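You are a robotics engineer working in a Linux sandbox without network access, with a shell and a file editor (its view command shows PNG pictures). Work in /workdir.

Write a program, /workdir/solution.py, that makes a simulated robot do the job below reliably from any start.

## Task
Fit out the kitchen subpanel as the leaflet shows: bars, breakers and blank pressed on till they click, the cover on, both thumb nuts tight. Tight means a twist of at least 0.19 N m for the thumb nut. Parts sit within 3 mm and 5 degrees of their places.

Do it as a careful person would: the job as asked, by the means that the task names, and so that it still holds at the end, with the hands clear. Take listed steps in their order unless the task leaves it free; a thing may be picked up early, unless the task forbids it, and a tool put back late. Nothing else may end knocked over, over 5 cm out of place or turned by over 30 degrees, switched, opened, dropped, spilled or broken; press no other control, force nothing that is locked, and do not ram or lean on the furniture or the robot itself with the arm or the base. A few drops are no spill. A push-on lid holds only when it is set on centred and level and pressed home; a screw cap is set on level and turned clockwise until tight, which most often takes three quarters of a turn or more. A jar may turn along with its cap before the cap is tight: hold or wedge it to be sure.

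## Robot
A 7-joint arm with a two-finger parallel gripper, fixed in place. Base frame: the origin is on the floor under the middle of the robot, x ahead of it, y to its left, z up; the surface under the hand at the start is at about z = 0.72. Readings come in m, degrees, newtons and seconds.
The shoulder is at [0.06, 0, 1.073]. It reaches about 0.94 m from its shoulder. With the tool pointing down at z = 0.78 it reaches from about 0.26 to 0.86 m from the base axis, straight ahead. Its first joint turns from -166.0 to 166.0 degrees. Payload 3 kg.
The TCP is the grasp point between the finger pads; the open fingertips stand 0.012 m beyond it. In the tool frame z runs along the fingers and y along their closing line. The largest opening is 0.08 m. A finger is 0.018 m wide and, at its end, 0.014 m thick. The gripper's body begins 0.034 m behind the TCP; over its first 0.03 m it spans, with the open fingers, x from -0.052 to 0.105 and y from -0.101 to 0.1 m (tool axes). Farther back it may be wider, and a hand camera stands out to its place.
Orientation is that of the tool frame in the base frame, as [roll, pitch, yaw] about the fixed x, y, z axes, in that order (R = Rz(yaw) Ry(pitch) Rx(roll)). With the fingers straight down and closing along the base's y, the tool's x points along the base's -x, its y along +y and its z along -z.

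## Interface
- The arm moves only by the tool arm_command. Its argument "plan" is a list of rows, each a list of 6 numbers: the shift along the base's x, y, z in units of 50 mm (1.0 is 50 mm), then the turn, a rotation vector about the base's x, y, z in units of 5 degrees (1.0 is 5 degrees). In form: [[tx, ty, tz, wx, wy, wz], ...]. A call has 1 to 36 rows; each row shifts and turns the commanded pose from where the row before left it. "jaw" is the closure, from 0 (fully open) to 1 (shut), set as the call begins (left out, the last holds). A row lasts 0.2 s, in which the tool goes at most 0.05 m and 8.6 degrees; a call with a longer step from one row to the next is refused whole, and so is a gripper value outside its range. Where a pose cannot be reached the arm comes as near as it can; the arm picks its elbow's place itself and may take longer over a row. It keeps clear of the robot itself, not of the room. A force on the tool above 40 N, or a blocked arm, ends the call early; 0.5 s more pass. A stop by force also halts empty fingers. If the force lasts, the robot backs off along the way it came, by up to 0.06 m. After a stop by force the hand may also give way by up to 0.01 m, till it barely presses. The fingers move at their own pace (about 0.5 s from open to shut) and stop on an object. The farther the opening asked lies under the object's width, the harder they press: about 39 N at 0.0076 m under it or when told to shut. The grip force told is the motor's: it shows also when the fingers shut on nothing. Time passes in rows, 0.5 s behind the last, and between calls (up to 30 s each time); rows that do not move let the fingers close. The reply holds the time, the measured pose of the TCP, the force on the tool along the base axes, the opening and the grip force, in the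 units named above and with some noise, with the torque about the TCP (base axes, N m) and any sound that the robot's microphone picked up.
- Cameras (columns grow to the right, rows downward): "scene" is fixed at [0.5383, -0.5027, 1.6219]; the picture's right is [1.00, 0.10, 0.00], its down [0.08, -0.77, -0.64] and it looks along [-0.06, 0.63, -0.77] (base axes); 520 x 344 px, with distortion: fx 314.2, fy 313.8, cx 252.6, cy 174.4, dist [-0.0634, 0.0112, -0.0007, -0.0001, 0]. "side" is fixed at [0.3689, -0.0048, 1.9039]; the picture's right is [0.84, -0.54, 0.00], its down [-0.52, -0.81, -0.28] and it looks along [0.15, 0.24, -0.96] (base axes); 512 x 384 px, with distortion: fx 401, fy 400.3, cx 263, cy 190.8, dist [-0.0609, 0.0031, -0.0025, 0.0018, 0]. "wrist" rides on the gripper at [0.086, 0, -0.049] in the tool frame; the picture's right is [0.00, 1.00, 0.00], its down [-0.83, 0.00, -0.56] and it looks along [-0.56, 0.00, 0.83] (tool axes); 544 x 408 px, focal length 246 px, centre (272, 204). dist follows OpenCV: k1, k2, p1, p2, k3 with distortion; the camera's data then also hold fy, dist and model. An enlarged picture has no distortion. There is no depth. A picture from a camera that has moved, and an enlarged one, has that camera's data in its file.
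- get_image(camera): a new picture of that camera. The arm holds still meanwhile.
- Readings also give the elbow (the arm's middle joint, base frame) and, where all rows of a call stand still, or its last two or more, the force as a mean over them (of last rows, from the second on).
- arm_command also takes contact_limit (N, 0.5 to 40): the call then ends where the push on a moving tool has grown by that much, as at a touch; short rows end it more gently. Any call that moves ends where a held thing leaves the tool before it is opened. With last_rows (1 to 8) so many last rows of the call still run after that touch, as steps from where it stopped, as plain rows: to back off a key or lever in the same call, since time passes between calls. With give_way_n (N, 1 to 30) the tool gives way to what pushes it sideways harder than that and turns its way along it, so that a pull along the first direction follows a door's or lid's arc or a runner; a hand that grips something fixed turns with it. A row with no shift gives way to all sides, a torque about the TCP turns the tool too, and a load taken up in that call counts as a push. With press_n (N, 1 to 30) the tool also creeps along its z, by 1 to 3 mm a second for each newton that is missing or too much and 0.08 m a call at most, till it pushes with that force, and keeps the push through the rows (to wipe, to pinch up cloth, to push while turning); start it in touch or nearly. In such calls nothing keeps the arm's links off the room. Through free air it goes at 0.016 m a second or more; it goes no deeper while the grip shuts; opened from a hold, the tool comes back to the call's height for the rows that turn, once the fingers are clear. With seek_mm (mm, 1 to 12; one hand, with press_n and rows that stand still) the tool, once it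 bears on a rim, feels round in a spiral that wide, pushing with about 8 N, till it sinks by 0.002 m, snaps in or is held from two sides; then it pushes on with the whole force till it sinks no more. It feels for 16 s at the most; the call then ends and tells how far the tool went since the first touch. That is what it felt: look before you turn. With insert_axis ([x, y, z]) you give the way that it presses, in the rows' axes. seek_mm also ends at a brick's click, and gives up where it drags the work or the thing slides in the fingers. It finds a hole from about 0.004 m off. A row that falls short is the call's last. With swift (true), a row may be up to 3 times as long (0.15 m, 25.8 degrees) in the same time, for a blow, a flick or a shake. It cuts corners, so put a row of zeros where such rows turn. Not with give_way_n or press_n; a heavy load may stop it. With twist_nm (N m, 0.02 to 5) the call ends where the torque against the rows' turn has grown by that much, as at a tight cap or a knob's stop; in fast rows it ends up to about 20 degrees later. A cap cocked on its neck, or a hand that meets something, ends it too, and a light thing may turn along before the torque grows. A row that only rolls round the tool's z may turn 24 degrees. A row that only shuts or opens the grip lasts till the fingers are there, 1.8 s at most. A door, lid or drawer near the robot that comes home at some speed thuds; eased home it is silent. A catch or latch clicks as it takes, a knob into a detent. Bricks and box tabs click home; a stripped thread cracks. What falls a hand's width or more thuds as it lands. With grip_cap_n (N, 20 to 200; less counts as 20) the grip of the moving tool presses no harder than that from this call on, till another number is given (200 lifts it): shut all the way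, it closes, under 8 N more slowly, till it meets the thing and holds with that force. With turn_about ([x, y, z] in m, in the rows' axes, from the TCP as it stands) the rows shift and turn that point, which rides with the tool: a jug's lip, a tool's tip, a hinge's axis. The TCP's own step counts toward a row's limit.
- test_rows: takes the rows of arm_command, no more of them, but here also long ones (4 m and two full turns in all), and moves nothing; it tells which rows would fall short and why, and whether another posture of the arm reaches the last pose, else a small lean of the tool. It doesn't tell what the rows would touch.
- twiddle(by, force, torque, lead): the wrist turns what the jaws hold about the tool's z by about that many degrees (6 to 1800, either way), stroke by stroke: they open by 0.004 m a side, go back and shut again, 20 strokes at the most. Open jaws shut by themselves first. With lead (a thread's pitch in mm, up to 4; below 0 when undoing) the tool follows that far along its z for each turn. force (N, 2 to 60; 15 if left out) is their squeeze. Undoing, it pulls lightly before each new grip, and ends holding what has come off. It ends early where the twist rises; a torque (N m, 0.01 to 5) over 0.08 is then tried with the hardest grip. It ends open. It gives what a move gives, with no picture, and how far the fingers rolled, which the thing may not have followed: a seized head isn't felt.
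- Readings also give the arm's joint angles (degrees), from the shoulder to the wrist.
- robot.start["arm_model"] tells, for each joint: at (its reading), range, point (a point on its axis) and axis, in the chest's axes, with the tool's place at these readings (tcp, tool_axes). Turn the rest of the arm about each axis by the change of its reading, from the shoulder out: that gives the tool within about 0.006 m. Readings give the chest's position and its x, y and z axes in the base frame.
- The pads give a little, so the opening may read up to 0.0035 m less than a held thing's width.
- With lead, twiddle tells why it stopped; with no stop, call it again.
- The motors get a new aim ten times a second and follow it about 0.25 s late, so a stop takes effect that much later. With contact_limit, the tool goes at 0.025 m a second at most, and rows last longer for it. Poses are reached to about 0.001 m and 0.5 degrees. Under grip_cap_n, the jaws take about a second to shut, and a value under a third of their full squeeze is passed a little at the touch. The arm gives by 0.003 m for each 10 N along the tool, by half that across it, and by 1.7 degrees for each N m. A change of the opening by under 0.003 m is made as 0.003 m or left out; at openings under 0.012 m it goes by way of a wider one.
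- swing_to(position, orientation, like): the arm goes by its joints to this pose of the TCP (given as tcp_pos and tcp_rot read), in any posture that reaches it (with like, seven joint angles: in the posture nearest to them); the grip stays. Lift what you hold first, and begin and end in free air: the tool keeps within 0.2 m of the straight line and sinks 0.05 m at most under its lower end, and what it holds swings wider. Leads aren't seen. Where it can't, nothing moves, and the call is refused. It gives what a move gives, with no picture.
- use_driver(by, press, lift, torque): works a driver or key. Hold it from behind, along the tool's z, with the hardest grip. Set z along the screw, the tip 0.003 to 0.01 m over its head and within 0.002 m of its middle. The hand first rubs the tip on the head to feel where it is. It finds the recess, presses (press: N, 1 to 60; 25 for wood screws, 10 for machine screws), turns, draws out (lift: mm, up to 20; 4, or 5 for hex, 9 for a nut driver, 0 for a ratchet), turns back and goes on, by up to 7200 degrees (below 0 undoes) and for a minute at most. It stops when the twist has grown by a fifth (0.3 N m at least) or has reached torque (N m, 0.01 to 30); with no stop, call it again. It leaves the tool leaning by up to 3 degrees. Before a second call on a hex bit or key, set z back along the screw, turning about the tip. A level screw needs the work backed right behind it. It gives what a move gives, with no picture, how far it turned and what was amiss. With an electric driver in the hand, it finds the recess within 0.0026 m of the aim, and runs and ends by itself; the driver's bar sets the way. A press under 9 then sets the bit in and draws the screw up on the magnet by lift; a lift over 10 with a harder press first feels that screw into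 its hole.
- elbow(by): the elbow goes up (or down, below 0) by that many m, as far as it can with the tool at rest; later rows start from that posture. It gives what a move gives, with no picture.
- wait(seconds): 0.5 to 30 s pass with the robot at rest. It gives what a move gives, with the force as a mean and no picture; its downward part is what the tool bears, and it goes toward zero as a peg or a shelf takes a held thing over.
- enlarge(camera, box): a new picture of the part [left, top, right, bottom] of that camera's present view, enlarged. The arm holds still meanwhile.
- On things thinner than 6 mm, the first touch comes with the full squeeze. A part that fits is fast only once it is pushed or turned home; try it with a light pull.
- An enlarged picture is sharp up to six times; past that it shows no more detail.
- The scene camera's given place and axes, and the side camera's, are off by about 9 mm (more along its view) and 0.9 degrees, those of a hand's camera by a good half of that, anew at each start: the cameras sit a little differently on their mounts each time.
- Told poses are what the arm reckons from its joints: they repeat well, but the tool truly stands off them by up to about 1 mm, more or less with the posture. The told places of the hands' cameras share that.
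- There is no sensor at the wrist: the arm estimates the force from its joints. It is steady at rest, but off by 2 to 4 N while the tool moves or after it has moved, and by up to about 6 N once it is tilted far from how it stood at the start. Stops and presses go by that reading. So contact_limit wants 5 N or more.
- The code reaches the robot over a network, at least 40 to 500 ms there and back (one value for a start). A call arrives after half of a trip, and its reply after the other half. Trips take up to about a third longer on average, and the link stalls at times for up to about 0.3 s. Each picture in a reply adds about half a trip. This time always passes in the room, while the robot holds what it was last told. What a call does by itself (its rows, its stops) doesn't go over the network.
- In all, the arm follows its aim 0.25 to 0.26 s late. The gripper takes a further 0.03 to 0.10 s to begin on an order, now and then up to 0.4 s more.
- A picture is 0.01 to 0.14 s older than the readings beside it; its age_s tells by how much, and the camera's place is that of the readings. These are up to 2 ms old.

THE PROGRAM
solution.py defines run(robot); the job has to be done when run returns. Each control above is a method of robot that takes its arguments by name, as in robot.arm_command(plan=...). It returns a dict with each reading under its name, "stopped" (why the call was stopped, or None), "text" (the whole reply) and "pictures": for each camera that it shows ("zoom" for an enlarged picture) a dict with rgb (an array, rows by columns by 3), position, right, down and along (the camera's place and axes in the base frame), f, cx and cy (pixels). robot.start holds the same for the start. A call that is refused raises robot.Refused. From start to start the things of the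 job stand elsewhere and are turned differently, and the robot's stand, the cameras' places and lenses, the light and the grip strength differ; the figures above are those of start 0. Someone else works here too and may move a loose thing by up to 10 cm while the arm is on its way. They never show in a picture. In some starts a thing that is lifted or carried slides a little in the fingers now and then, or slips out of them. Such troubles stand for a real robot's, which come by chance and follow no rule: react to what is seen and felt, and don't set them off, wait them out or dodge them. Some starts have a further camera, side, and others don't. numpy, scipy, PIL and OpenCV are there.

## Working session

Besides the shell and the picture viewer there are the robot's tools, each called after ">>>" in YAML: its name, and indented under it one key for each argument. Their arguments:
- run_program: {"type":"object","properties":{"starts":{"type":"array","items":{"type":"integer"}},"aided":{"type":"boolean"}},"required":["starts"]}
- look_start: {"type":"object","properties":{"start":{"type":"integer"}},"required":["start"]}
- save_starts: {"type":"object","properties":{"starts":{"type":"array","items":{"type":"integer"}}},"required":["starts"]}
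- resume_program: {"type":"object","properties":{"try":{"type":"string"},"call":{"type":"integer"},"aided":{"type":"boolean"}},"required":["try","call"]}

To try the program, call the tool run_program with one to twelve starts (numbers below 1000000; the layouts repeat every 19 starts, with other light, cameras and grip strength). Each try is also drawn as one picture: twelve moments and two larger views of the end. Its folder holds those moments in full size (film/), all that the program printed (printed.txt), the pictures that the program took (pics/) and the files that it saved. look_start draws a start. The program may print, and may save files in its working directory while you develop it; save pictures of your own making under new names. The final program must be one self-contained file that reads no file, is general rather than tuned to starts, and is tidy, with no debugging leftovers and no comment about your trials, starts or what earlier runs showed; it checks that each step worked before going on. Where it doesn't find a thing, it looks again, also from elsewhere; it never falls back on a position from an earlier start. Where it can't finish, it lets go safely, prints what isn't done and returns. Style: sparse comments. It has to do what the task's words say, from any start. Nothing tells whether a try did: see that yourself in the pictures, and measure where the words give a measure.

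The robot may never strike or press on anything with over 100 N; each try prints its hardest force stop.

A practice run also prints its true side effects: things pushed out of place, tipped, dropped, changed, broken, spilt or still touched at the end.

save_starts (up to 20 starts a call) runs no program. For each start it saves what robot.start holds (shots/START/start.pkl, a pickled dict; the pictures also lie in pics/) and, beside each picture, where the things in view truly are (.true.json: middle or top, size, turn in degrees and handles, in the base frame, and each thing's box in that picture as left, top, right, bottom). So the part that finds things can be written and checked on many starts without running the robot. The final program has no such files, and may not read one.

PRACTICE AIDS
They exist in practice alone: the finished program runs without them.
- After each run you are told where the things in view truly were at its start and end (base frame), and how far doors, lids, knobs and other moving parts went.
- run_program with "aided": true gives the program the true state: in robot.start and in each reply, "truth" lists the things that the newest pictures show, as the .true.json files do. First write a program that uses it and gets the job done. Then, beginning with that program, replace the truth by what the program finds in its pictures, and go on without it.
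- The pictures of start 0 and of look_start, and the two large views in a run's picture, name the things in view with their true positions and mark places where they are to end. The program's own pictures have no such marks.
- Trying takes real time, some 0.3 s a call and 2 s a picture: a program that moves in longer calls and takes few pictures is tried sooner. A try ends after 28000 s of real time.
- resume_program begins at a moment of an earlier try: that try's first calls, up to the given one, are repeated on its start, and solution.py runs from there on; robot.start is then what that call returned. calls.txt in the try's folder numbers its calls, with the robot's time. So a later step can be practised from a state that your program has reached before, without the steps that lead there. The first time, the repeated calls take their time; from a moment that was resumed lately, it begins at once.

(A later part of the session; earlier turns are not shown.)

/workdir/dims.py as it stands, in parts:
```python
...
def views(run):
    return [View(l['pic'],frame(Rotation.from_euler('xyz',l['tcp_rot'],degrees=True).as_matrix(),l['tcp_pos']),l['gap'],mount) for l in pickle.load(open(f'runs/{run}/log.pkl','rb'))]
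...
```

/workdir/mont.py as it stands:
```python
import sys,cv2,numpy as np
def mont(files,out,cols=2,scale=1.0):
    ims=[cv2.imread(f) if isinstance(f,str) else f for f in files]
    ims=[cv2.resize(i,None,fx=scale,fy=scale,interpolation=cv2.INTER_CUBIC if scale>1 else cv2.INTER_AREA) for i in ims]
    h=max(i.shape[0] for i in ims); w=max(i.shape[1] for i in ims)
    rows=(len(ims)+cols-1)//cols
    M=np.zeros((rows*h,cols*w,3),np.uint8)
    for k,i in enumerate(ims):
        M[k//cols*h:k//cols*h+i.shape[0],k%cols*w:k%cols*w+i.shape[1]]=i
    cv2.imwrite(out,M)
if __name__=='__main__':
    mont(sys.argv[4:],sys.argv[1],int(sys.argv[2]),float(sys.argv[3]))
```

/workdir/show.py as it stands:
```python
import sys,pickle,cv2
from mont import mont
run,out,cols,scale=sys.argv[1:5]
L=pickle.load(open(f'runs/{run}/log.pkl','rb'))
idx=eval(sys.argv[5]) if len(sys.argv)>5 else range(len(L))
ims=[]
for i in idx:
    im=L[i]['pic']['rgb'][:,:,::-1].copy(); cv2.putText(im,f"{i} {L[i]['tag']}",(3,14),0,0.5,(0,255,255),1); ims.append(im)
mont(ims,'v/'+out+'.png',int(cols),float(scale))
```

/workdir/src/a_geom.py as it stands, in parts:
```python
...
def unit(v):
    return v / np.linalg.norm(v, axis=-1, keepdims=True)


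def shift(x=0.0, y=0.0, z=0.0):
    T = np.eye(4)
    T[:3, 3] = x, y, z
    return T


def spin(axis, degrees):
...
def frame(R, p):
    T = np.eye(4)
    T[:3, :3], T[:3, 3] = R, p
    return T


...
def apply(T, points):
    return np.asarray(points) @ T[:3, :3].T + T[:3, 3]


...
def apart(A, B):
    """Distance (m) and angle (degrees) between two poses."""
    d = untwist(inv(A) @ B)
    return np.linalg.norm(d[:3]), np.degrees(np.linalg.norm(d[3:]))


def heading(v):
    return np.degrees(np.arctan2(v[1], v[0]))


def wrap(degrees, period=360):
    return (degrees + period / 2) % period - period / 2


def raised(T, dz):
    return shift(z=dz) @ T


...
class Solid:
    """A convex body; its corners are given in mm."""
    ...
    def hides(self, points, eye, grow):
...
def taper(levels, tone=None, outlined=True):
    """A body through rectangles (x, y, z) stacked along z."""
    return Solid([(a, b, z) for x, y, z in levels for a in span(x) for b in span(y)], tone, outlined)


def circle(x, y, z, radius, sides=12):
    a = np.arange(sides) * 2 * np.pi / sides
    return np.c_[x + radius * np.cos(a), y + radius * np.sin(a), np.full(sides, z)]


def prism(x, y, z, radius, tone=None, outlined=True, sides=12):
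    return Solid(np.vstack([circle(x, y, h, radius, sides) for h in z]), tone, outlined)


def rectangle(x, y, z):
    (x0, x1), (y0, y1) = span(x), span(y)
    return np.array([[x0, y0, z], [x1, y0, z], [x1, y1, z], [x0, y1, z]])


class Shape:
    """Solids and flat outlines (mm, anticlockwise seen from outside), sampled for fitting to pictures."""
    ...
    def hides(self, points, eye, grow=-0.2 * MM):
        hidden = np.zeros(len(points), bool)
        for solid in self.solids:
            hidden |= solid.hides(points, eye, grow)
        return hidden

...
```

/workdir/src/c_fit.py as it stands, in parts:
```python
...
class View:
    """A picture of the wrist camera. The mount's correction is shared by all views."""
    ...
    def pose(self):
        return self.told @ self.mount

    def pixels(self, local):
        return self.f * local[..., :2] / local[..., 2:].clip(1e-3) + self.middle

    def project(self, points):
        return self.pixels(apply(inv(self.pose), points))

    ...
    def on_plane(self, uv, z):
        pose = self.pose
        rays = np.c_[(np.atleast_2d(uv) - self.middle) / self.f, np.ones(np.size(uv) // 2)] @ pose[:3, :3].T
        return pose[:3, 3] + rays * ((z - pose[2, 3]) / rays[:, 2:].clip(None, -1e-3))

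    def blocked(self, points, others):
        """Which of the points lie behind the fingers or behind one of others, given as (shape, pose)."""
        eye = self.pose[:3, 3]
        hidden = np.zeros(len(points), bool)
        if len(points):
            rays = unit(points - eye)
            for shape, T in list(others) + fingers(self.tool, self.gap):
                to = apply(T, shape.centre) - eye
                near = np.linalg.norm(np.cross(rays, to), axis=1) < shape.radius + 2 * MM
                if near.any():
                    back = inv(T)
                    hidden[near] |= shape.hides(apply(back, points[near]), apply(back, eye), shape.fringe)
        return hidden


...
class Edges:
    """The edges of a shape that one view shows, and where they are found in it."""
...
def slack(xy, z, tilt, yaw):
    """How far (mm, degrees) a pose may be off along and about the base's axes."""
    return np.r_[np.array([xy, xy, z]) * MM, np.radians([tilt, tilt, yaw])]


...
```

View /workdir/v/a.png

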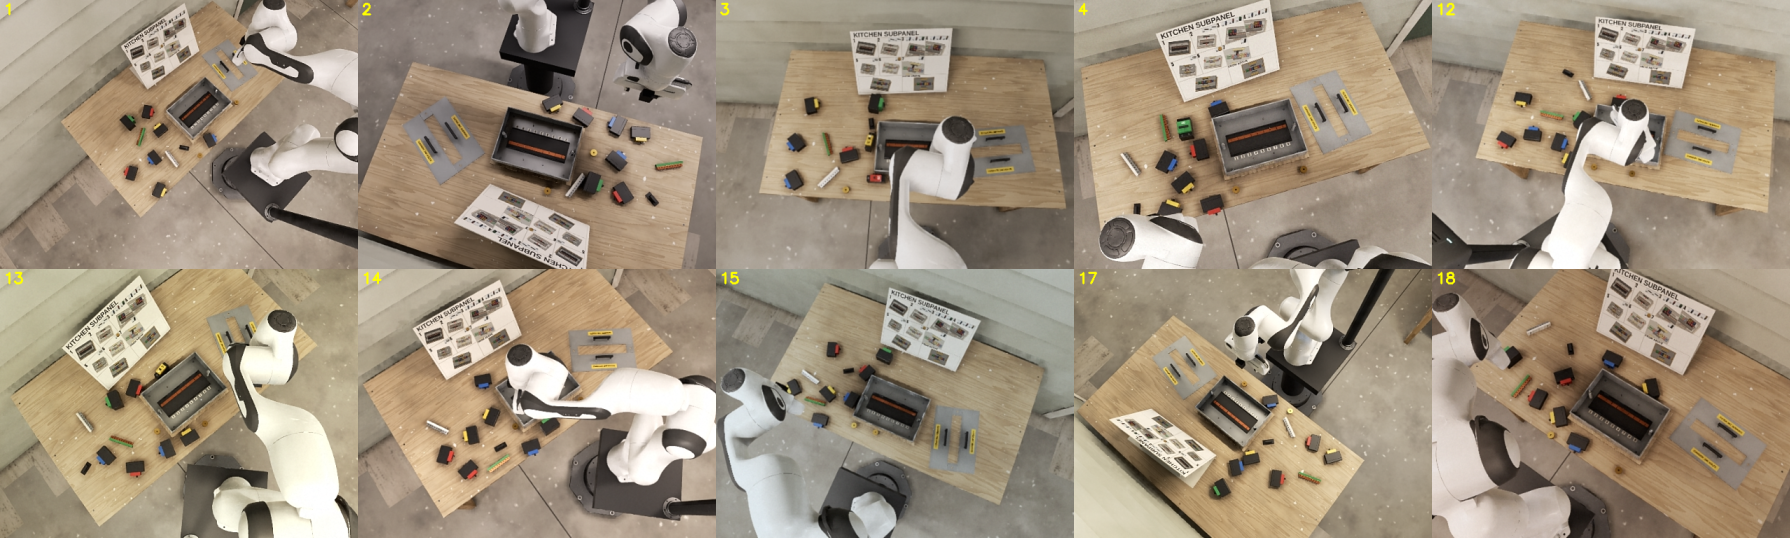

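```bash
cd /workdir; python3 - <<'E'
import pickle,numpy as np
for s,uv in ((17,(374,280)),(13,(393,316)),(1,(461,272)),(15,(468,190)),(4,(28,295))):
    p=pickle.load(open(f'shots/{s}/start.pkl','rb'))['pictures']['scene']
    r=p['along']+p['right']*(uv[0]-p['cx'])/p['f']*1.02+p['down']*(uv[1]-p['cy'])/p['f']*1.02
    print(s,(p['position']+r*(0.75-p['position'][2])/r[2]).round(3))
E
cat > src/b_models.py <<'E'


# ---------------------------------------------------------------- the things, in mm

WOOD, DARK, RED, BLUE, GREEN, YELLOW, COPPER, BRASS, WHITE, GREY = range(10)
PITCH, FLOOR, BED, RIM, SHEET, STUD, PINS = 25.8, 13.5, 18.5, 66.0, 2.0, 138.0, 72.0
BENCH = np.array([[-0.65, -0.20], [0.65, 0.50]])
UPRIGHT = np.eye(4)


class Kind:
    """A sort of part: its shape, the tone to seek it by and the ways it can lie."""

    def __init__(self, name, shape, tone, rests, period=360, blur=6.0):
        self.name, self.shape, self.tone, self.period, self.blur = name, shape, tone, period, blur * MM
        self.rests = [raised(R, -apply(R, shape.corners)[:, 2].min()) for R in rests]


def breaker(name, tone, half):
    nose = taper([(half, 22, 44), (half, 22, 58.5), (half - 1.4, 20.6, 60)], tone)
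    toggle = box(half - 7.9, (-7.6, -1.4), (59, 68.4), DARK)
    screws = [circle(x, -30.3, 46.3, 3.2) for x in ([0] if half < 20 else [-PITCH / 2, PITCH / 2])]
    shape = Shape([box(half - 0.1, 37.8, (0.1, 45.4), DARK), nose, toggle], screws, step=1.5, patch=7)
    rests = [UPRIGHT, spin(EY, 90), spin(EY, -90), spin(EX, 90), spin(EX, -90)]
    return Kind(name, shape, tone, rests)


def bar(name, base, metal):
    marks = [circle(x, 0, 0, 3.6)[::-1] for x in (-40, 40)]
    for x in np.arange(-4, 5) * 11:
        hole = circle(x, 14, 5.8, 1.9, 8)[:, [0, 2, 1]]
        marks += [hole[::-1], hole * [1, -1, 1], circle(x, 0, 22, 3.2, 8)]
    shape = Shape([box(54.8, 7.75, (0, 9), base), box(51.7, 5.8, (8, 20.7), metal)], marks, step=1.5, patch=7)
    return Kind(name, shape, base, [UPRIGHT, spin(EX, 99.6), spin(EX, 180)], blur=4)


def cover():
    sheet = [box(155, y, (0, SHEET), GREY, False) for y in ((-110, -23.8), (23.8, 110))]
    sheet += [box(x, 23.8, (0, SHEET), GREY, False) for x in ((-155, -117.3), (117.3, 155))]
    labels = [box(60, (y - 6.5, y + 6.5), (1, SHEET + 0.3), YELLOW) for y in (-84.6, 84.6)]
    handles = [box(40.9, (y - 4.3, y + 4.3), (23, 35.2), DARK) for y in (-50, 50)]
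    posts = [prism(x, y, (1, 24), 4, outlined=False, sides=6) for x in (-34, 34) for y in (-50, 50)]
    marks = [rectangle(154.8, 109.8, SHEET), rectangle(117.3, 23.8, SHEET)]
    marks += [circle(x, 0, SHEET, 4) for x in (-STUD, STUD)]
    return Kind('cover', Shape(sheet + labels + handles + posts, marks, step=3, patch=16), YELLOW, [UPRIGHT], 180)


def panel():
    walls = [box(155, y, (FLOOR, RIM), GREY, False) for y in ((-110, -106), (106, 110))]
    walls += [box(x, 110, (FLOOR, RIM), GREY, False) for x in ((-155, -151), (151, 155))]
    floor = [box(167, 122, (0, 9), None, False), box(155, 110, (9, FLOOR), GREY, False)]
    bed = [box(121.2, 43.7, (FLOOR, BED), DARK, False), box(116.3, (13.6, 26.4), (BED - 1, BED + 0.8), COPPER, False)]
    rails = [box(121.2, y, (FLOOR, 22.5), None, False) for y in ((-43.7, -39.5), (39.5, 43.7))]
    slots = np.arange(-4, 5) * PITCH
    stabs = [box((x - 0.6, x + 0.6), (13.5, 26.5), (BED, 28), None, False) for x in slots]
    labels = [box((x - 7.1, x + 7.1), (-58.1, -43.9), (FLOOR - 1, FLOOR + 0.25), WHITE, False) for x in slots]
    posts = [prism(x, 0, (FLOOR, RIM - 1), 7) for x in (-STUD, STUD)]
    studs = [prism(x, 0, (RIM - 2, 78), 2.9) for x in (-STUD, STUD)]
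    pins = [prism(x, y, (FLOOR, 20.3), 3, sides=8) for x in (-40, 40) for y in (-PINS, PINS)]
    marks = [rectangle(154.9, 109.9, RIM), rectangle(151, 106, RIM), rectangle(116.3, (13.6, 26.4), BED + 0.8)]
    marks += [rectangle((x - 7.1, x + 7.1), (-58.1, -43.9), FLOOR + 0.25) for x in slots]
    solids = walls + floor + bed + rails + stabs + labels + posts + studs + pins
    return Kind('panel', Shape(solids, marks, step=3, patch=22), COPPER, [UPRIGHT], blur=45)


def leaflet():
    face = [(x, y, z) for x in (-210, 210) for y, z in ((0, 0), (143, 265), (147, 263), (5, 0))]
    prop = [(x, y, z) for x in (-205, 205) for y, z in ((6, 0), (100, 172), (185, 0))]
    return Kind('leaflet', Shape([Solid(face, WHITE), Solid(prop, None, False)], step=8, patch=40), WHITE, [UPRIGHT], blur=60)


PANEL, LEAFLET, COVER = panel(), leaflet(), cover()
GROUND_BAR, NEUTRAL_BAR = bar('ground bar', GREEN, COPPER), bar('neutral bar', WHITE, GREY)
DOUBLE = breaker('double breaker', GREEN, 25.3)
RED_BREAKER, BLUE_BREAKER, YELLOW_BREAKER = (
    breaker(name + ' breaker', tone, 12.4) for name, tone in (('red', RED), ('blue', BLUE), ('yellow', YELLOW)))
NUT = Kind('thumb nut', Shape([prism(0, 0, (0, 16), 13.5, BRASS)], [circle(0, 0, 16, 3.2)], step=1.2, patch=5),
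           BRASS, [UPRIGHT], 30)
BLANK = Kind('blank', Shape([box(10.8, 22.4, (0, 4.5), DARK), box(11.8, 27.8, (4, 6.5), DARK),
                             box(4.9, 16.7, (6, 23.3), DARK)], step=1.2, patch=6), DARK, [UPRIGHT], 180)
BARS, BREAKERS = (GROUND_BAR, NEUTRAL_BAR), (DOUBLE, RED_BREAKER, BLUE_BREAKER, YELLOW_BREAKER)

FINGER = Shape([box(9.5, (0, 14.5), (-8, 12)), taper([(10, (4, 16), -8), (11, (8, 27), -24), (11, (0, 27), -40)])])


def fingers(tool, gap):
    return [(FINGER, tool @ spin(EZ, a) @ shift(y=gap / 2)) for a in (0, 180)]
E
sed -i 's/shape.fringe)/0.8 * MM)/' src/c_fit.py
cat > src/d_seek.py <<'E'


# ---------------------------------------------------------------- finding things by their tones

def ramp(v, zero, one):
    return ((v - zero) / (one - zero)).clip(0, 1)


def bench_colour(pixels):
    """The colour of the bench top among the pixels, to undo the camera's cast and brightness."""
    r, g, b = pixels.T
    warmth = (r - b) / (r + 1)
    woody = (r > g) & (g > b) & (r > 70) & (warmth < 0.6)
    return np.median(pixels[woody & (warmth > np.percentile(warmth[woody], 60))], 0)


def tone_maps(rgb, wood):
    """Per pixel, how much it looks like each tone."""
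    rgb = cv2.GaussianBlur(rgb, (0, 0), 0.6)
    gain = np.float32([1.0, 0.83, 0.62] / wood)
    glare = ramp(rgb.max(2, keepdims=True), 235, 255)
    hue, sat, val = cv2.split(cv2.cvtColor(rgb * (gain * (1 - glare) + gain.mean() * glare), cv2.COLOR_RGB2HSV))

    def band(centre, full, none):
        return ramp(abs(wrap(hue - centre)), none, full)

    lit = ramp(val, 0.15, 0.28)
    maps = {
        WOOD: band(33, 9, 18) * ramp(sat, 0.16, 0.26) * ramp(sat, 0.62, 0.52) * ramp(val, 0.3, 0.5),
        DARK: np.maximum(ramp(val, 0.62, 0.42) * ramp(sat, 0.42, 0.26), ramp(val, 0.26, 0.16)),
        RED: band(0, 9, 17) * ramp(sat, 0.35, 0.55) * lit,
        BLUE: band(220, 20, 35) * ramp(sat, 0.25, 0.42) * lit,
        GREEN: band(128, 30, 50) * ramp(sat, 0.2, 0.35) * lit,
        YELLOW: band(50, 8, 15) * ramp(sat, 0.42, 0.58) * ramp(val, 0.3, 0.5),
        COPPER: band(20, 7, 14) * ramp(sat, 0.44, 0.58) * lit,
        BRASS: np.maximum(band(42, 11, 19) * ramp(sat, 0.52, 0.66) * lit,
                          band(54, 10, 16) * ramp(sat, 0.06, 0.15) * ramp(val, 1.1, 1.25)),
        WHITE: ramp(sat, 0.24, 0.14) * ramp(val, 0.75, 1.0),
        GREY: ramp(sat, 0.24, 0.14) * ramp(val, 0.3, 0.45)}
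    return np.dstack([maps[tone] for tone in range(len(maps))])


def look_up(view, points, tones):
    uv = view.project(points)
    column, row = np.moveaxis(uv.round().astype(int).clip(0, view.size - 1), -1, 0)
    return view.maps[row, column, tones], view.inside(uv)


def likeness(views, kind, T, others, offsets=np.zeros((1, 3)), ground=None):
    """How well the tones in the views fit a part at T, for each offset. Bare bench should show round it."""
    shape = kind.shape
    points, tones = shape.spots, shape.tones
    if ground is not None:
        corners = apply(T, shape.corners)
        ring = np.linspace(0, 2 * np.pi, 24, endpoint=False)
        out = np.c_[np.cos(ring), np.sin(ring), np.zeros(24)]
        outer = corners[(corners @ out.T).argmax(0)]
        halo = np.vstack([outer, (outer + np.roll(outer, 1, 0)) / 2]) + np.vstack([out, out]) * (4 * MM + 0.06 * shape.radius)
        halo[:, 2] = ground
        points, tones = np.vstack([points, apply(inv(T), halo)]), np.r_[tones, np.full(48, WOOD)]
    world = apply(T, points)
    groups = np.unique(tones)
    total, count = np.zeros((len(offsets), len(groups))), np.zeros((len(offsets), len(groups)))
    for view in views:
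        eye = apply(inv(T), view.pose[:3, 3])
        facing = np.ones(len(points))
        facing[:len(shape.spots)] = (unit(eye - shape.spots) * shape.normals).sum(1)
        index = np.flatnonzero(facing > 0.15)
        index = index[~shape.hides(points[index], eye, -0.05 * MM)]
        index = index[~view.blocked(world[index], others)]
        value, inside = look_up(view, world[index] + offsets[:, None], tones[index])
        member = (tones[index, None] == groups) * facing[index, None]
        total += (value * inside) @ member
        count += inside @ member
    weight = np.where(groups == WOOD, 0.6, 1.0)
    return (total / (count + 1.5)) @ weight / weight.sum()


def anchors(view, kind, others, ground):
    """Places at which the view shows much of the kind's tone, with their strength."""
    scale = view.f / max(view.pose[2, 3] - ground, 0.05)
    sigma = kind.blur * scale
    shrink = max(1.0, sigma / 2)
    tone = cv2.resize(view.maps[..., kind.tone], None, fx=1 / shrink, fy=1 / shrink, interpolation=cv2.INTER_AREA)
    tone = cv2.GaussianBlur(tone, (0, 0), sigma / shrink, borderType=cv2.BORDER_CONSTANT)
    floor = 0.03 if kind is PANEL else 0.25
    rows, columns = np.nonzero((tone >= cv2.dilate(tone, np.ones((7, 7)))) & (tone > floor))
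    height = np.median(kind.shape.spots[kind.shape.tones == kind.tone, 2])
    places = view.on_plane((np.c_[columns, rows] + 0.5) * shrink - 0.5, ground + (height if len(kind.rests) == 1 else 0.02))
    free = ~view.blocked(places, others)
    return list(zip(tone[rows, columns][free], [view] * free.sum(), places[free]))
E
cat > devvis.py <<'E'
for f in ('a_geom','b_models','c_fit','d_seek'): exec(open(f'/workdir/src/{f}.py').read())
import pickle,glob,json,time
from mont import mont
def load(run,mount=None):
    mount=np.eye(4) if mount is None else mount
    return [View(l['pic'],frame(Rotation.from_euler('xyz',l['tcp_rot'],degrees=True).as_matrix(),l['tcp_pos']),l['gap'],mount) for l in pickle.load(open(f'runs/{run}/log.pkl','rb'))]
def startview(s):
    d=pickle.load(open(f'shots/{s}/start.pkl','rb')); return View(d['pictures']['wrist'],frame(Rotation.from_euler('xyz',d['tcp_rot'],degrees=True).as_matrix(),d['tcp_pos']),0.08,np.eye(4))
PAL=np.array([[90,70,40],[0,0,0],[255,0,0],[0,80,255],[0,220,0],[255,255,0],[255,120,0],[255,0,255],[255,255,255],[140,140,140]],np.uint8)
def tonepic(v):
    m=v.maps*[.8,1,1,1,1,1.02,1,1,1.05,.9]; o=PAL[m.argmax(2)]; o[m.max(2)<0.4]=(0,160,160); return o[:,:,::-1].copy()
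def draw(v,items,s=2):
    im=cv2.resize(v.rgb.astype(np.uint8)[:,:,::-1],None,fx=s,fy=s,interpolation=cv2.INTER_CUBIC)
    for sh,T in items:
        e=Edges(v,sh,T,[])
        if len(e.index)<3: continue
        for p in v.project(apply(T,sh.points[e.index])): cv2.circle(im,tuple(((p+0.5)*s*8-4).astype(int)),5,(255,255,0),-1,cv2.LINE_AA,3)
    return im
E
python3 - <<'E'
exec(open('/workdir/devvis.py').read())
ims=[]
for s in range(19):
    v=startview(s); w=bench_colour(v.rgb.reshape(-1,3)); print(s,w,end='; '); v.maps=tone_maps(v.rgb,w)
    if s in (1,2,4,5,7,8,9,13,15,16): ims+=[v.rgb.astype(np.uint8)[:,:,::-1],tonepic(v)]
mont(ims,'v/a.png',4,0.8)
E
```

```text
17 [-0.161  0.191  0.75 ]
13 [-0.119  0.16   0.75 ]
1 [-0.161  0.185  0.75 ]
15 [-0.256  0.153  0.75 ]
4 [-0.178  0.183  0.75 ]
0 [171. 146. 117.]; 1 [194. 164. 124.]; 2 [181. 156. 127.]; 3 [160. 132.  98.]; 4 [142. 120.  99.]; 5 [159. 133.  97.]; 6 [153. 136. 104.]; 7 [205. 171. 129.]; 8 [164. 141. 104.]; 9 [174. 152. 126.]; 10 [156. 130.  94.]; 11 [152. 128.  97.]; 12 [178. 153. 118.]; 13 [151. 129.  97.]; 14 [150. 124.  95.]; 15 [177. 159. 127.]; 16 [178. 153. 119.]; 17 [196. 169. 126.]; 18 [172. 147. 112.]; 
```

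View /workdir/v/a.png

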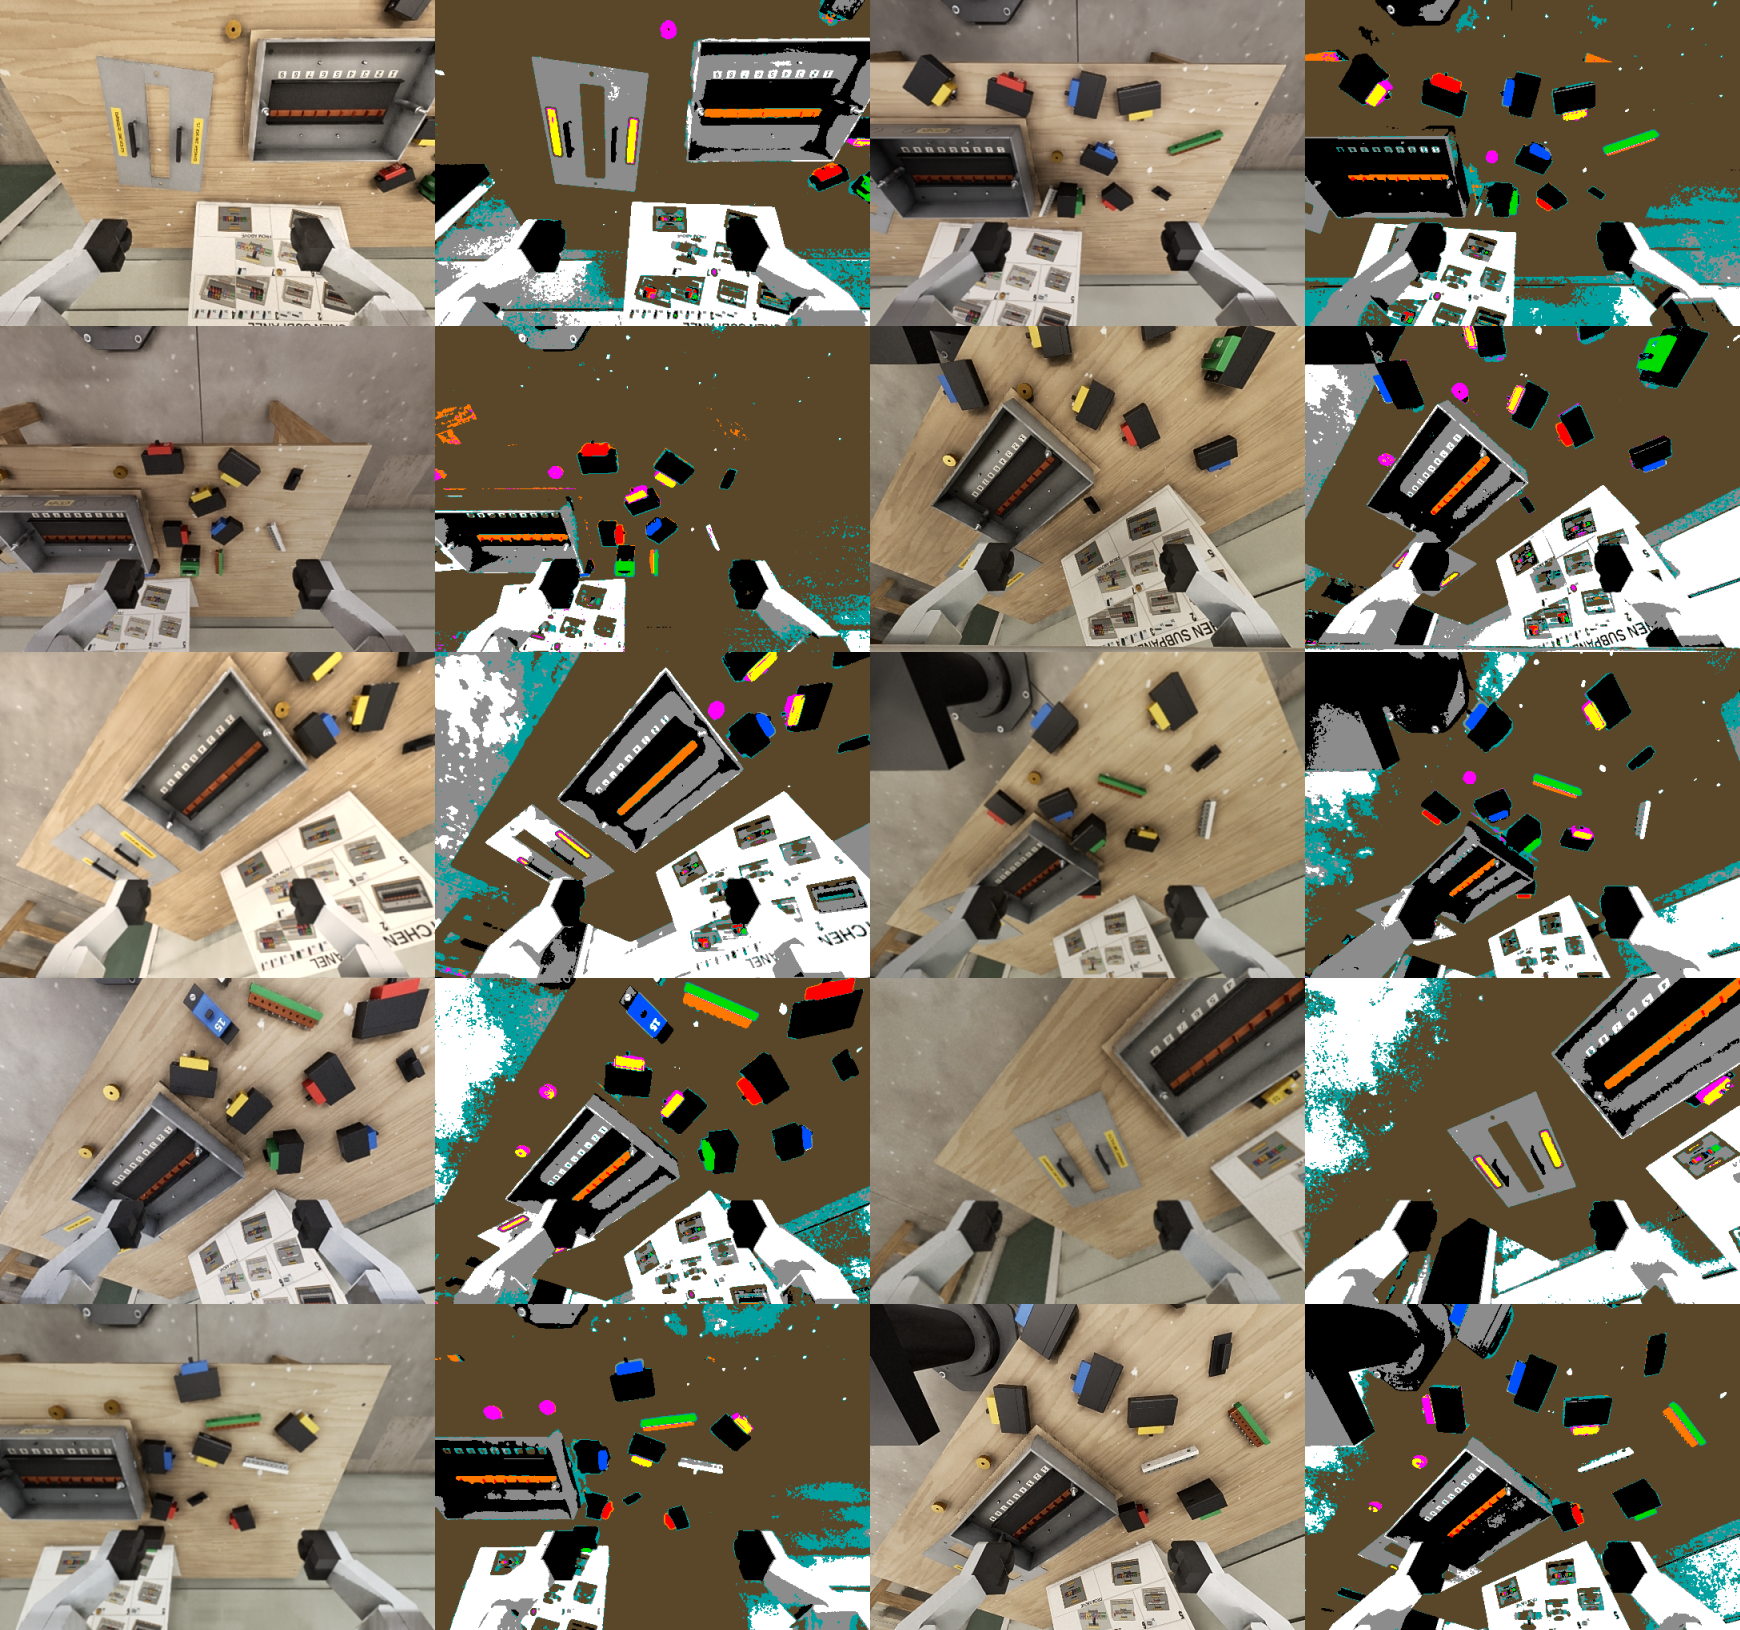

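```bash
cd /workdir; python3 - <<'E'
s=open('src/b_models.py').read()
s=s.replace("""period=360, blur=6.0):
        self.name, self.shape, self.tone, self.period, self.blur = name, shape, tone, period, blur * MM
""","""period=360, blur=6.0, bulk=None):
        self.name, self.shape, self.tone, self.period, self.blur = name, shape, tone, period, blur * MM
        self.bulk = Shape(bulk, step=5) if bulk else shape
""")
s=s.replace("""    return Kind('panel', Shape(solids, marks, step=3, patch=22), COPPER, [UPRIGHT], blur=45)""","""    bulk = walls + floor + [box(121.2, 43.7, (FLOOR, BED))] + [box((x - 7, x + 7), 7, (0, 78.5)) for x in (-STUD, STUD)]
    return Kind('panel', Shape(solids, marks, step=3, patch=22), COPPER, [UPRIGHT], blur=45, bulk=bulk)""")
s=s.replace("""    rests = [UPRIGHT, spin(EY, 90), spin(EY, -90), spin(EX, 90), spin(EX, -90)]
""","""    rests = [UPRIGHT, spin(EY, 90), spin(EY, -90)]
""")
s=s.replace("[UPRIGHT, spin(EX, 99.6), spin(EX, 180)], blur=4)","[UPRIGHT, spin(EX, 99.6)], blur=4)")
open('src/b_models.py','w').write(s)
E
cat >> src/d_seek.py <<'E'


def settle(views, kind, T, others, ground, reaches):
    """Fits a part that rests on a level surface; gives how well it fits (0 to 1) and its pose."""
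    T, agreement = fit(views, kind.shape, T, slack(10, 1, 0.3, 10), reaches, others)
    return 0.65 * likeness(views, kind, T, others, ground=ground)[0] + 0.35 * agreement, T


def showing(views, place, others, count):
    """The views that show a place largest."""
    place = np.array([place])
    good = [v for v in views if v.inside(v.project(place), 10)[0] and not v.blocked(place + [0, 0, 0.01], others)[0]]
    return sorted(good, key=lambda v: np.linalg.norm(place - v.pose[:3, 3]) ** 2 / v.f)[:count]


def poses_near(views, kind, place, others, ground, rests):
    """The best poses of a part whose tone shows at place."""
    shape = kind.shape
    stride = shape.radius / 14 if shape.radius > 0.1 else 4 * MM
    steps = np.arange(-4, 5) * stride
    offsets = np.array([(x, y, 0) for x in steps for y in steps])
    coloured = shape.spots[shape.tones == kind.tone]
    hubs = [coloured[coloured[:, 1] > 0].mean(0) if kind is COVER else coloured.mean(0)]
    period = 360 if kind is COVER else kind.period
    trials = []
    for rest, yaw, hub in itertools.product(rests, np.arange(0, period, 6 if shape.radius > 0.1 else 12), hubs):
        T = raised(spin(EZ, yaw) @ rest, ground)
        T[:2, 3] += place[:2] - apply(T, hub)[:2]
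        scores = likeness(views[:2], kind, T, others, offsets, ground)
        trials.append((scores.max(), shift(*offsets[scores.argmax()]) @ T))
    trials.sort(key=lambda trial: -trial[0])
    chosen = []
    for score, T in trials:
        if score > max(0.35, trials[0][0] - 0.12) and len(chosen) < 4 and all(apart(T, U)[1] > 20 for U in chosen):
            chosen.append(T)
    reaches = (16, 10, 6, 4, 2, 1) if shape.radius > 0.1 else (5, 3, 2, 1)
    return [settle(views, kind, T, others, ground, reaches) for T in chosen]


def seek(views, kind, others, ground, wanted=1, allowed=lambda place: True, rests=None):
    """Up to wanted parts of a kind in the views, as (score, pose), best first."""
    leads = sorted((a for v in views for a in anchors(v, kind, others, ground) if allowed(a[2])), key=lambda a: -a[0])
    tried, found = [], []
    for _, view, place in leads:
        if len(tried) >= 6 + 4 * wanted:
            break
        if all(np.linalg.norm(place - p) > max(0.012, kind.shape.radius / 3) for p in tried):
            tried.append(place)
            best = [view] + [v for v in showing(views, place, others, 3) if v is not view][:2]
            found += poses_near(best, kind, place, others, ground, rests or kind.rests)
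    chosen = []
    for score, T in sorted(found, key=lambda f: -f[0]):
        centre = apply(T, kind.shape.centre)
        if score > 0.5 and all(np.linalg.norm(centre - apply(U, kind.shape.centre)) > 0.024 for _, U in chosen):
            chosen.append((score, T))
    return chosen[:wanted]
E
cat > t_seek.py <<'E'
exec(open('/workdir/devvis.py').read())
import sys
def truth(s):
    seen={}
    for c in ['side','scene','wrist']:
        for t in json.load(open(f'/workdir/shots/{s}/pics/000_{c}.true.json'))['things']: seen[(t['name'],tuple(t['centre']))]=t
    return list(seen.values())
if __name__=='__main__':
  for run in sys.argv[1:]:
    V=load(run); s=int(run.split('start')[1]); TR=truth(s%19)
    w=bench_colour(np.vstack([v.rgb.reshape(-1,3) for v in V])); print(run,w)
    for v in V: v.maps=tone_maps(v.rgb,w)
    t=time.time(); f=seek(V,PANEL,[],0.72,3); TP=f[0][1]; print('panel',[round(x[0],2) for x in f],TP[:3,3].round(3),round(heading(TP[:,0]),1),round(time.time()-t,1))
    others=[(PANEL.bulk,TP)]
    def allowed(p):
        q=apply(inv(TP),p)[:2]; return (q>BENCH[0]-.03).all() and (q<BENCH[1]+.1).all() and (abs(q)>[.15,.105]).any()
    for kind,n in [(LEAFLET,1),(COVER,1),(DOUBLE,1),(RED_BREAKER,2),(BLUE_BREAKER,2),(YELLOW_BREAKER,2),(GROUND_BAR,1),(NEUTRAL_BAR,1),(NUT,2),(BLANK,1)]:
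        t=time.time(); f=seek(V,kind,others,TP[2,3],n+1,allowed); o=[]
        for sc,T in f:
            c=apply(T,kind.shape.centre); tr=[x for x in TR if kind.name in x['name']]
            if tr:
                x=min(tr,key=lambda x:np.linalg.norm(c-x['centre'])); o.append(f"{sc:.2f} err {np.linalg.norm(c-x['centre'])*1e3:.0f} tilt {np.degrees(np.arccos(T[2,2].clip(-1,1))):.0f}/{x['tilt']}")
            else: o.append(f"{sc:.2f} {(inv(TP)@T)[:3,3].round(3)} {heading((inv(TP)@T)[:,0]):.1f}")
        print('  ',kind.name,' | '.join(o),round(time.time()-t,1))
        others+=[(kind.bulk,T) for _,T in f[:n]]
E
python3 t_seek.py 007_start3 007_start7 007_start10 007_start17
```

```text
007_start3 [146. 124.  97.]
panel [np.float64(0.55)] [ 0.4   -0.335  0.719] -135.5 7.3
   leaflet 0.53 [-0.142  0.446  0.001] -139.5 | 0.52 [-0.188  0.474  0.002] -116.6 0.2
   cover 0.77 err 4 tilt 0/0 2.4
   double breaker  1.4
   red breaker 0.74 err 2 tilt 90/90 | 0.52 err 3 tilt 0/0 | 0.50 err 31 tilt 90/0 1.4
   blue breaker 0.68 err 4 tilt 90/90 | 0.62 err 4 tilt 90/90 1.1
   yellow breaker 0.63 err 6 tilt 90/90 | 0.58 err 2 tilt 0/0 | 0.55 err 517 tilt 90/0 5.7
   ground bar 0.64 err 2 tilt 100/99 1.0
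   neutral bar 0.74 err 5 tilt 100/99 | 0.56 err 833 tilt 100/99 3.8
   thumb nut 0.73 err 3 tilt 0/0 | 0.64 err 4 tilt 0/0 0.7
   blank 0.78 err 384 tilt 0/0 | 0.77 err 925 tilt 0/0 1.2
007_start7 [179. 151. 118.]
panel [np.float64(0.58)] [0.547 0.196 0.72 ] -45.4 4.0
   leaflet 0.57 [0.021 0.507 0.002] 158.5 | 0.53 [-0.049  0.497  0.001] -176.8 1.1
   cover 0.66 err 11 tilt 0/0 3.4
   double breaker 0.57 err 5 tilt 90/90 2.8
   red breaker 0.70 err 7 tilt 90/90 | 0.63 err 7 tilt 90/90 1.0
   blue breaker 0.60 err 1 tilt 90/90 | 0.56 err 3 tilt 90/90 1.7
   yellow breaker 0.71 err 5 tilt 90/90 | 0.65 err 5 tilt 90/90 5.2
   ground bar  1.3
   neutral bar 0.60 err 956 tilt 100/99 | 0.60 err 825 tilt 100/99 5.0
   thumb nut 0.66 err 6 tilt 0/0 | 0.64 err 2 tilt 0/0 | 0.55 err 102 tilt 0/0 0.8
   blank 0.83 err 530 tilt 0/0 | 0.81 err 486 tilt 0/0 2.2
007_start10 [156. 132.  98.]
panel [np.float64(0.61)] [0.404 0.33  0.72 ] -45.7 4.2
   leaflet 0.61 [ 0.124  0.288 -0.   ] -4.0 | 0.60 [ 0.019  0.396 -0.001] 166.4 2.1
   cover 0.83 err 2 tilt 0/0 2.8
   double breaker 0.80 err 5 tilt 90/90 1.5
   red breaker 0.69 err 3 tilt 0/0 | 0.64 err 1 tilt 0/0 | 0.51 err 24 tilt 90/0 2.1
   blue breaker 0.70 err 5 tilt 90/90 | 0.65 err 3 tilt 90/90 0.7
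   yellow breaker 0.75 err 2 tilt 90/90 | 0.72 err 4 tilt 90/90 5.7
   ground bar 0.53 err 9 tilt 0/0 0.9
   neutral bar 0.68 err 557 tilt 100/99 | 0.65 err 580 tilt 100/99 4.3
   thumb nut 0.81 err 3 tilt 0/0 | 0.73 err 2 tilt 0/0 0.8
   blank 0.87 err 532 tilt 0/0 | 0.74 err 2 tilt 0/0 2.3
007_start17 [164. 141. 107.]
panel [np.float64(0.62)] [ 0.525 -0.07   0.72 ] -90.3 5.0
   leaflet 0.66 [0.125 0.229 0.   ] 6.6 | 0.57 [0.132 0.417 0.   ] 60.8 1.6
   cover 0.76 err 6 tilt 0/0 3.7
   double breaker 0.68 err 3 tilt 90/90 1.8
   red breaker 0.66 err 7 tilt 90/90 | 0.58 err 11 tilt 90/90 0.8
   blue breaker 0.67 err 7 tilt 90/90 | 0.59 err 6 tilt 90/90 1.3
   yellow breaker 0.65 err 4 tilt 90/90 | 0.63 err 8 tilt 90/90 5.8
   ground bar 0.70 err 10 tilt 100/99 | 0.58 err 15 tilt 100/99 1.5
   neutral bar 0.69 err 8 tilt 100/99 | 0.60 err 679 tilt 100/99 4.5
   thumb nut 0.75 err 7 tilt 0/0 | 0.61 err 6 tilt 0/0 | 0.59 err 295 tilt 0/0 0.9
   blank 0.62 err 199 tilt 0/0 | 0.61 err 7 tilt 0/0 2.0
```

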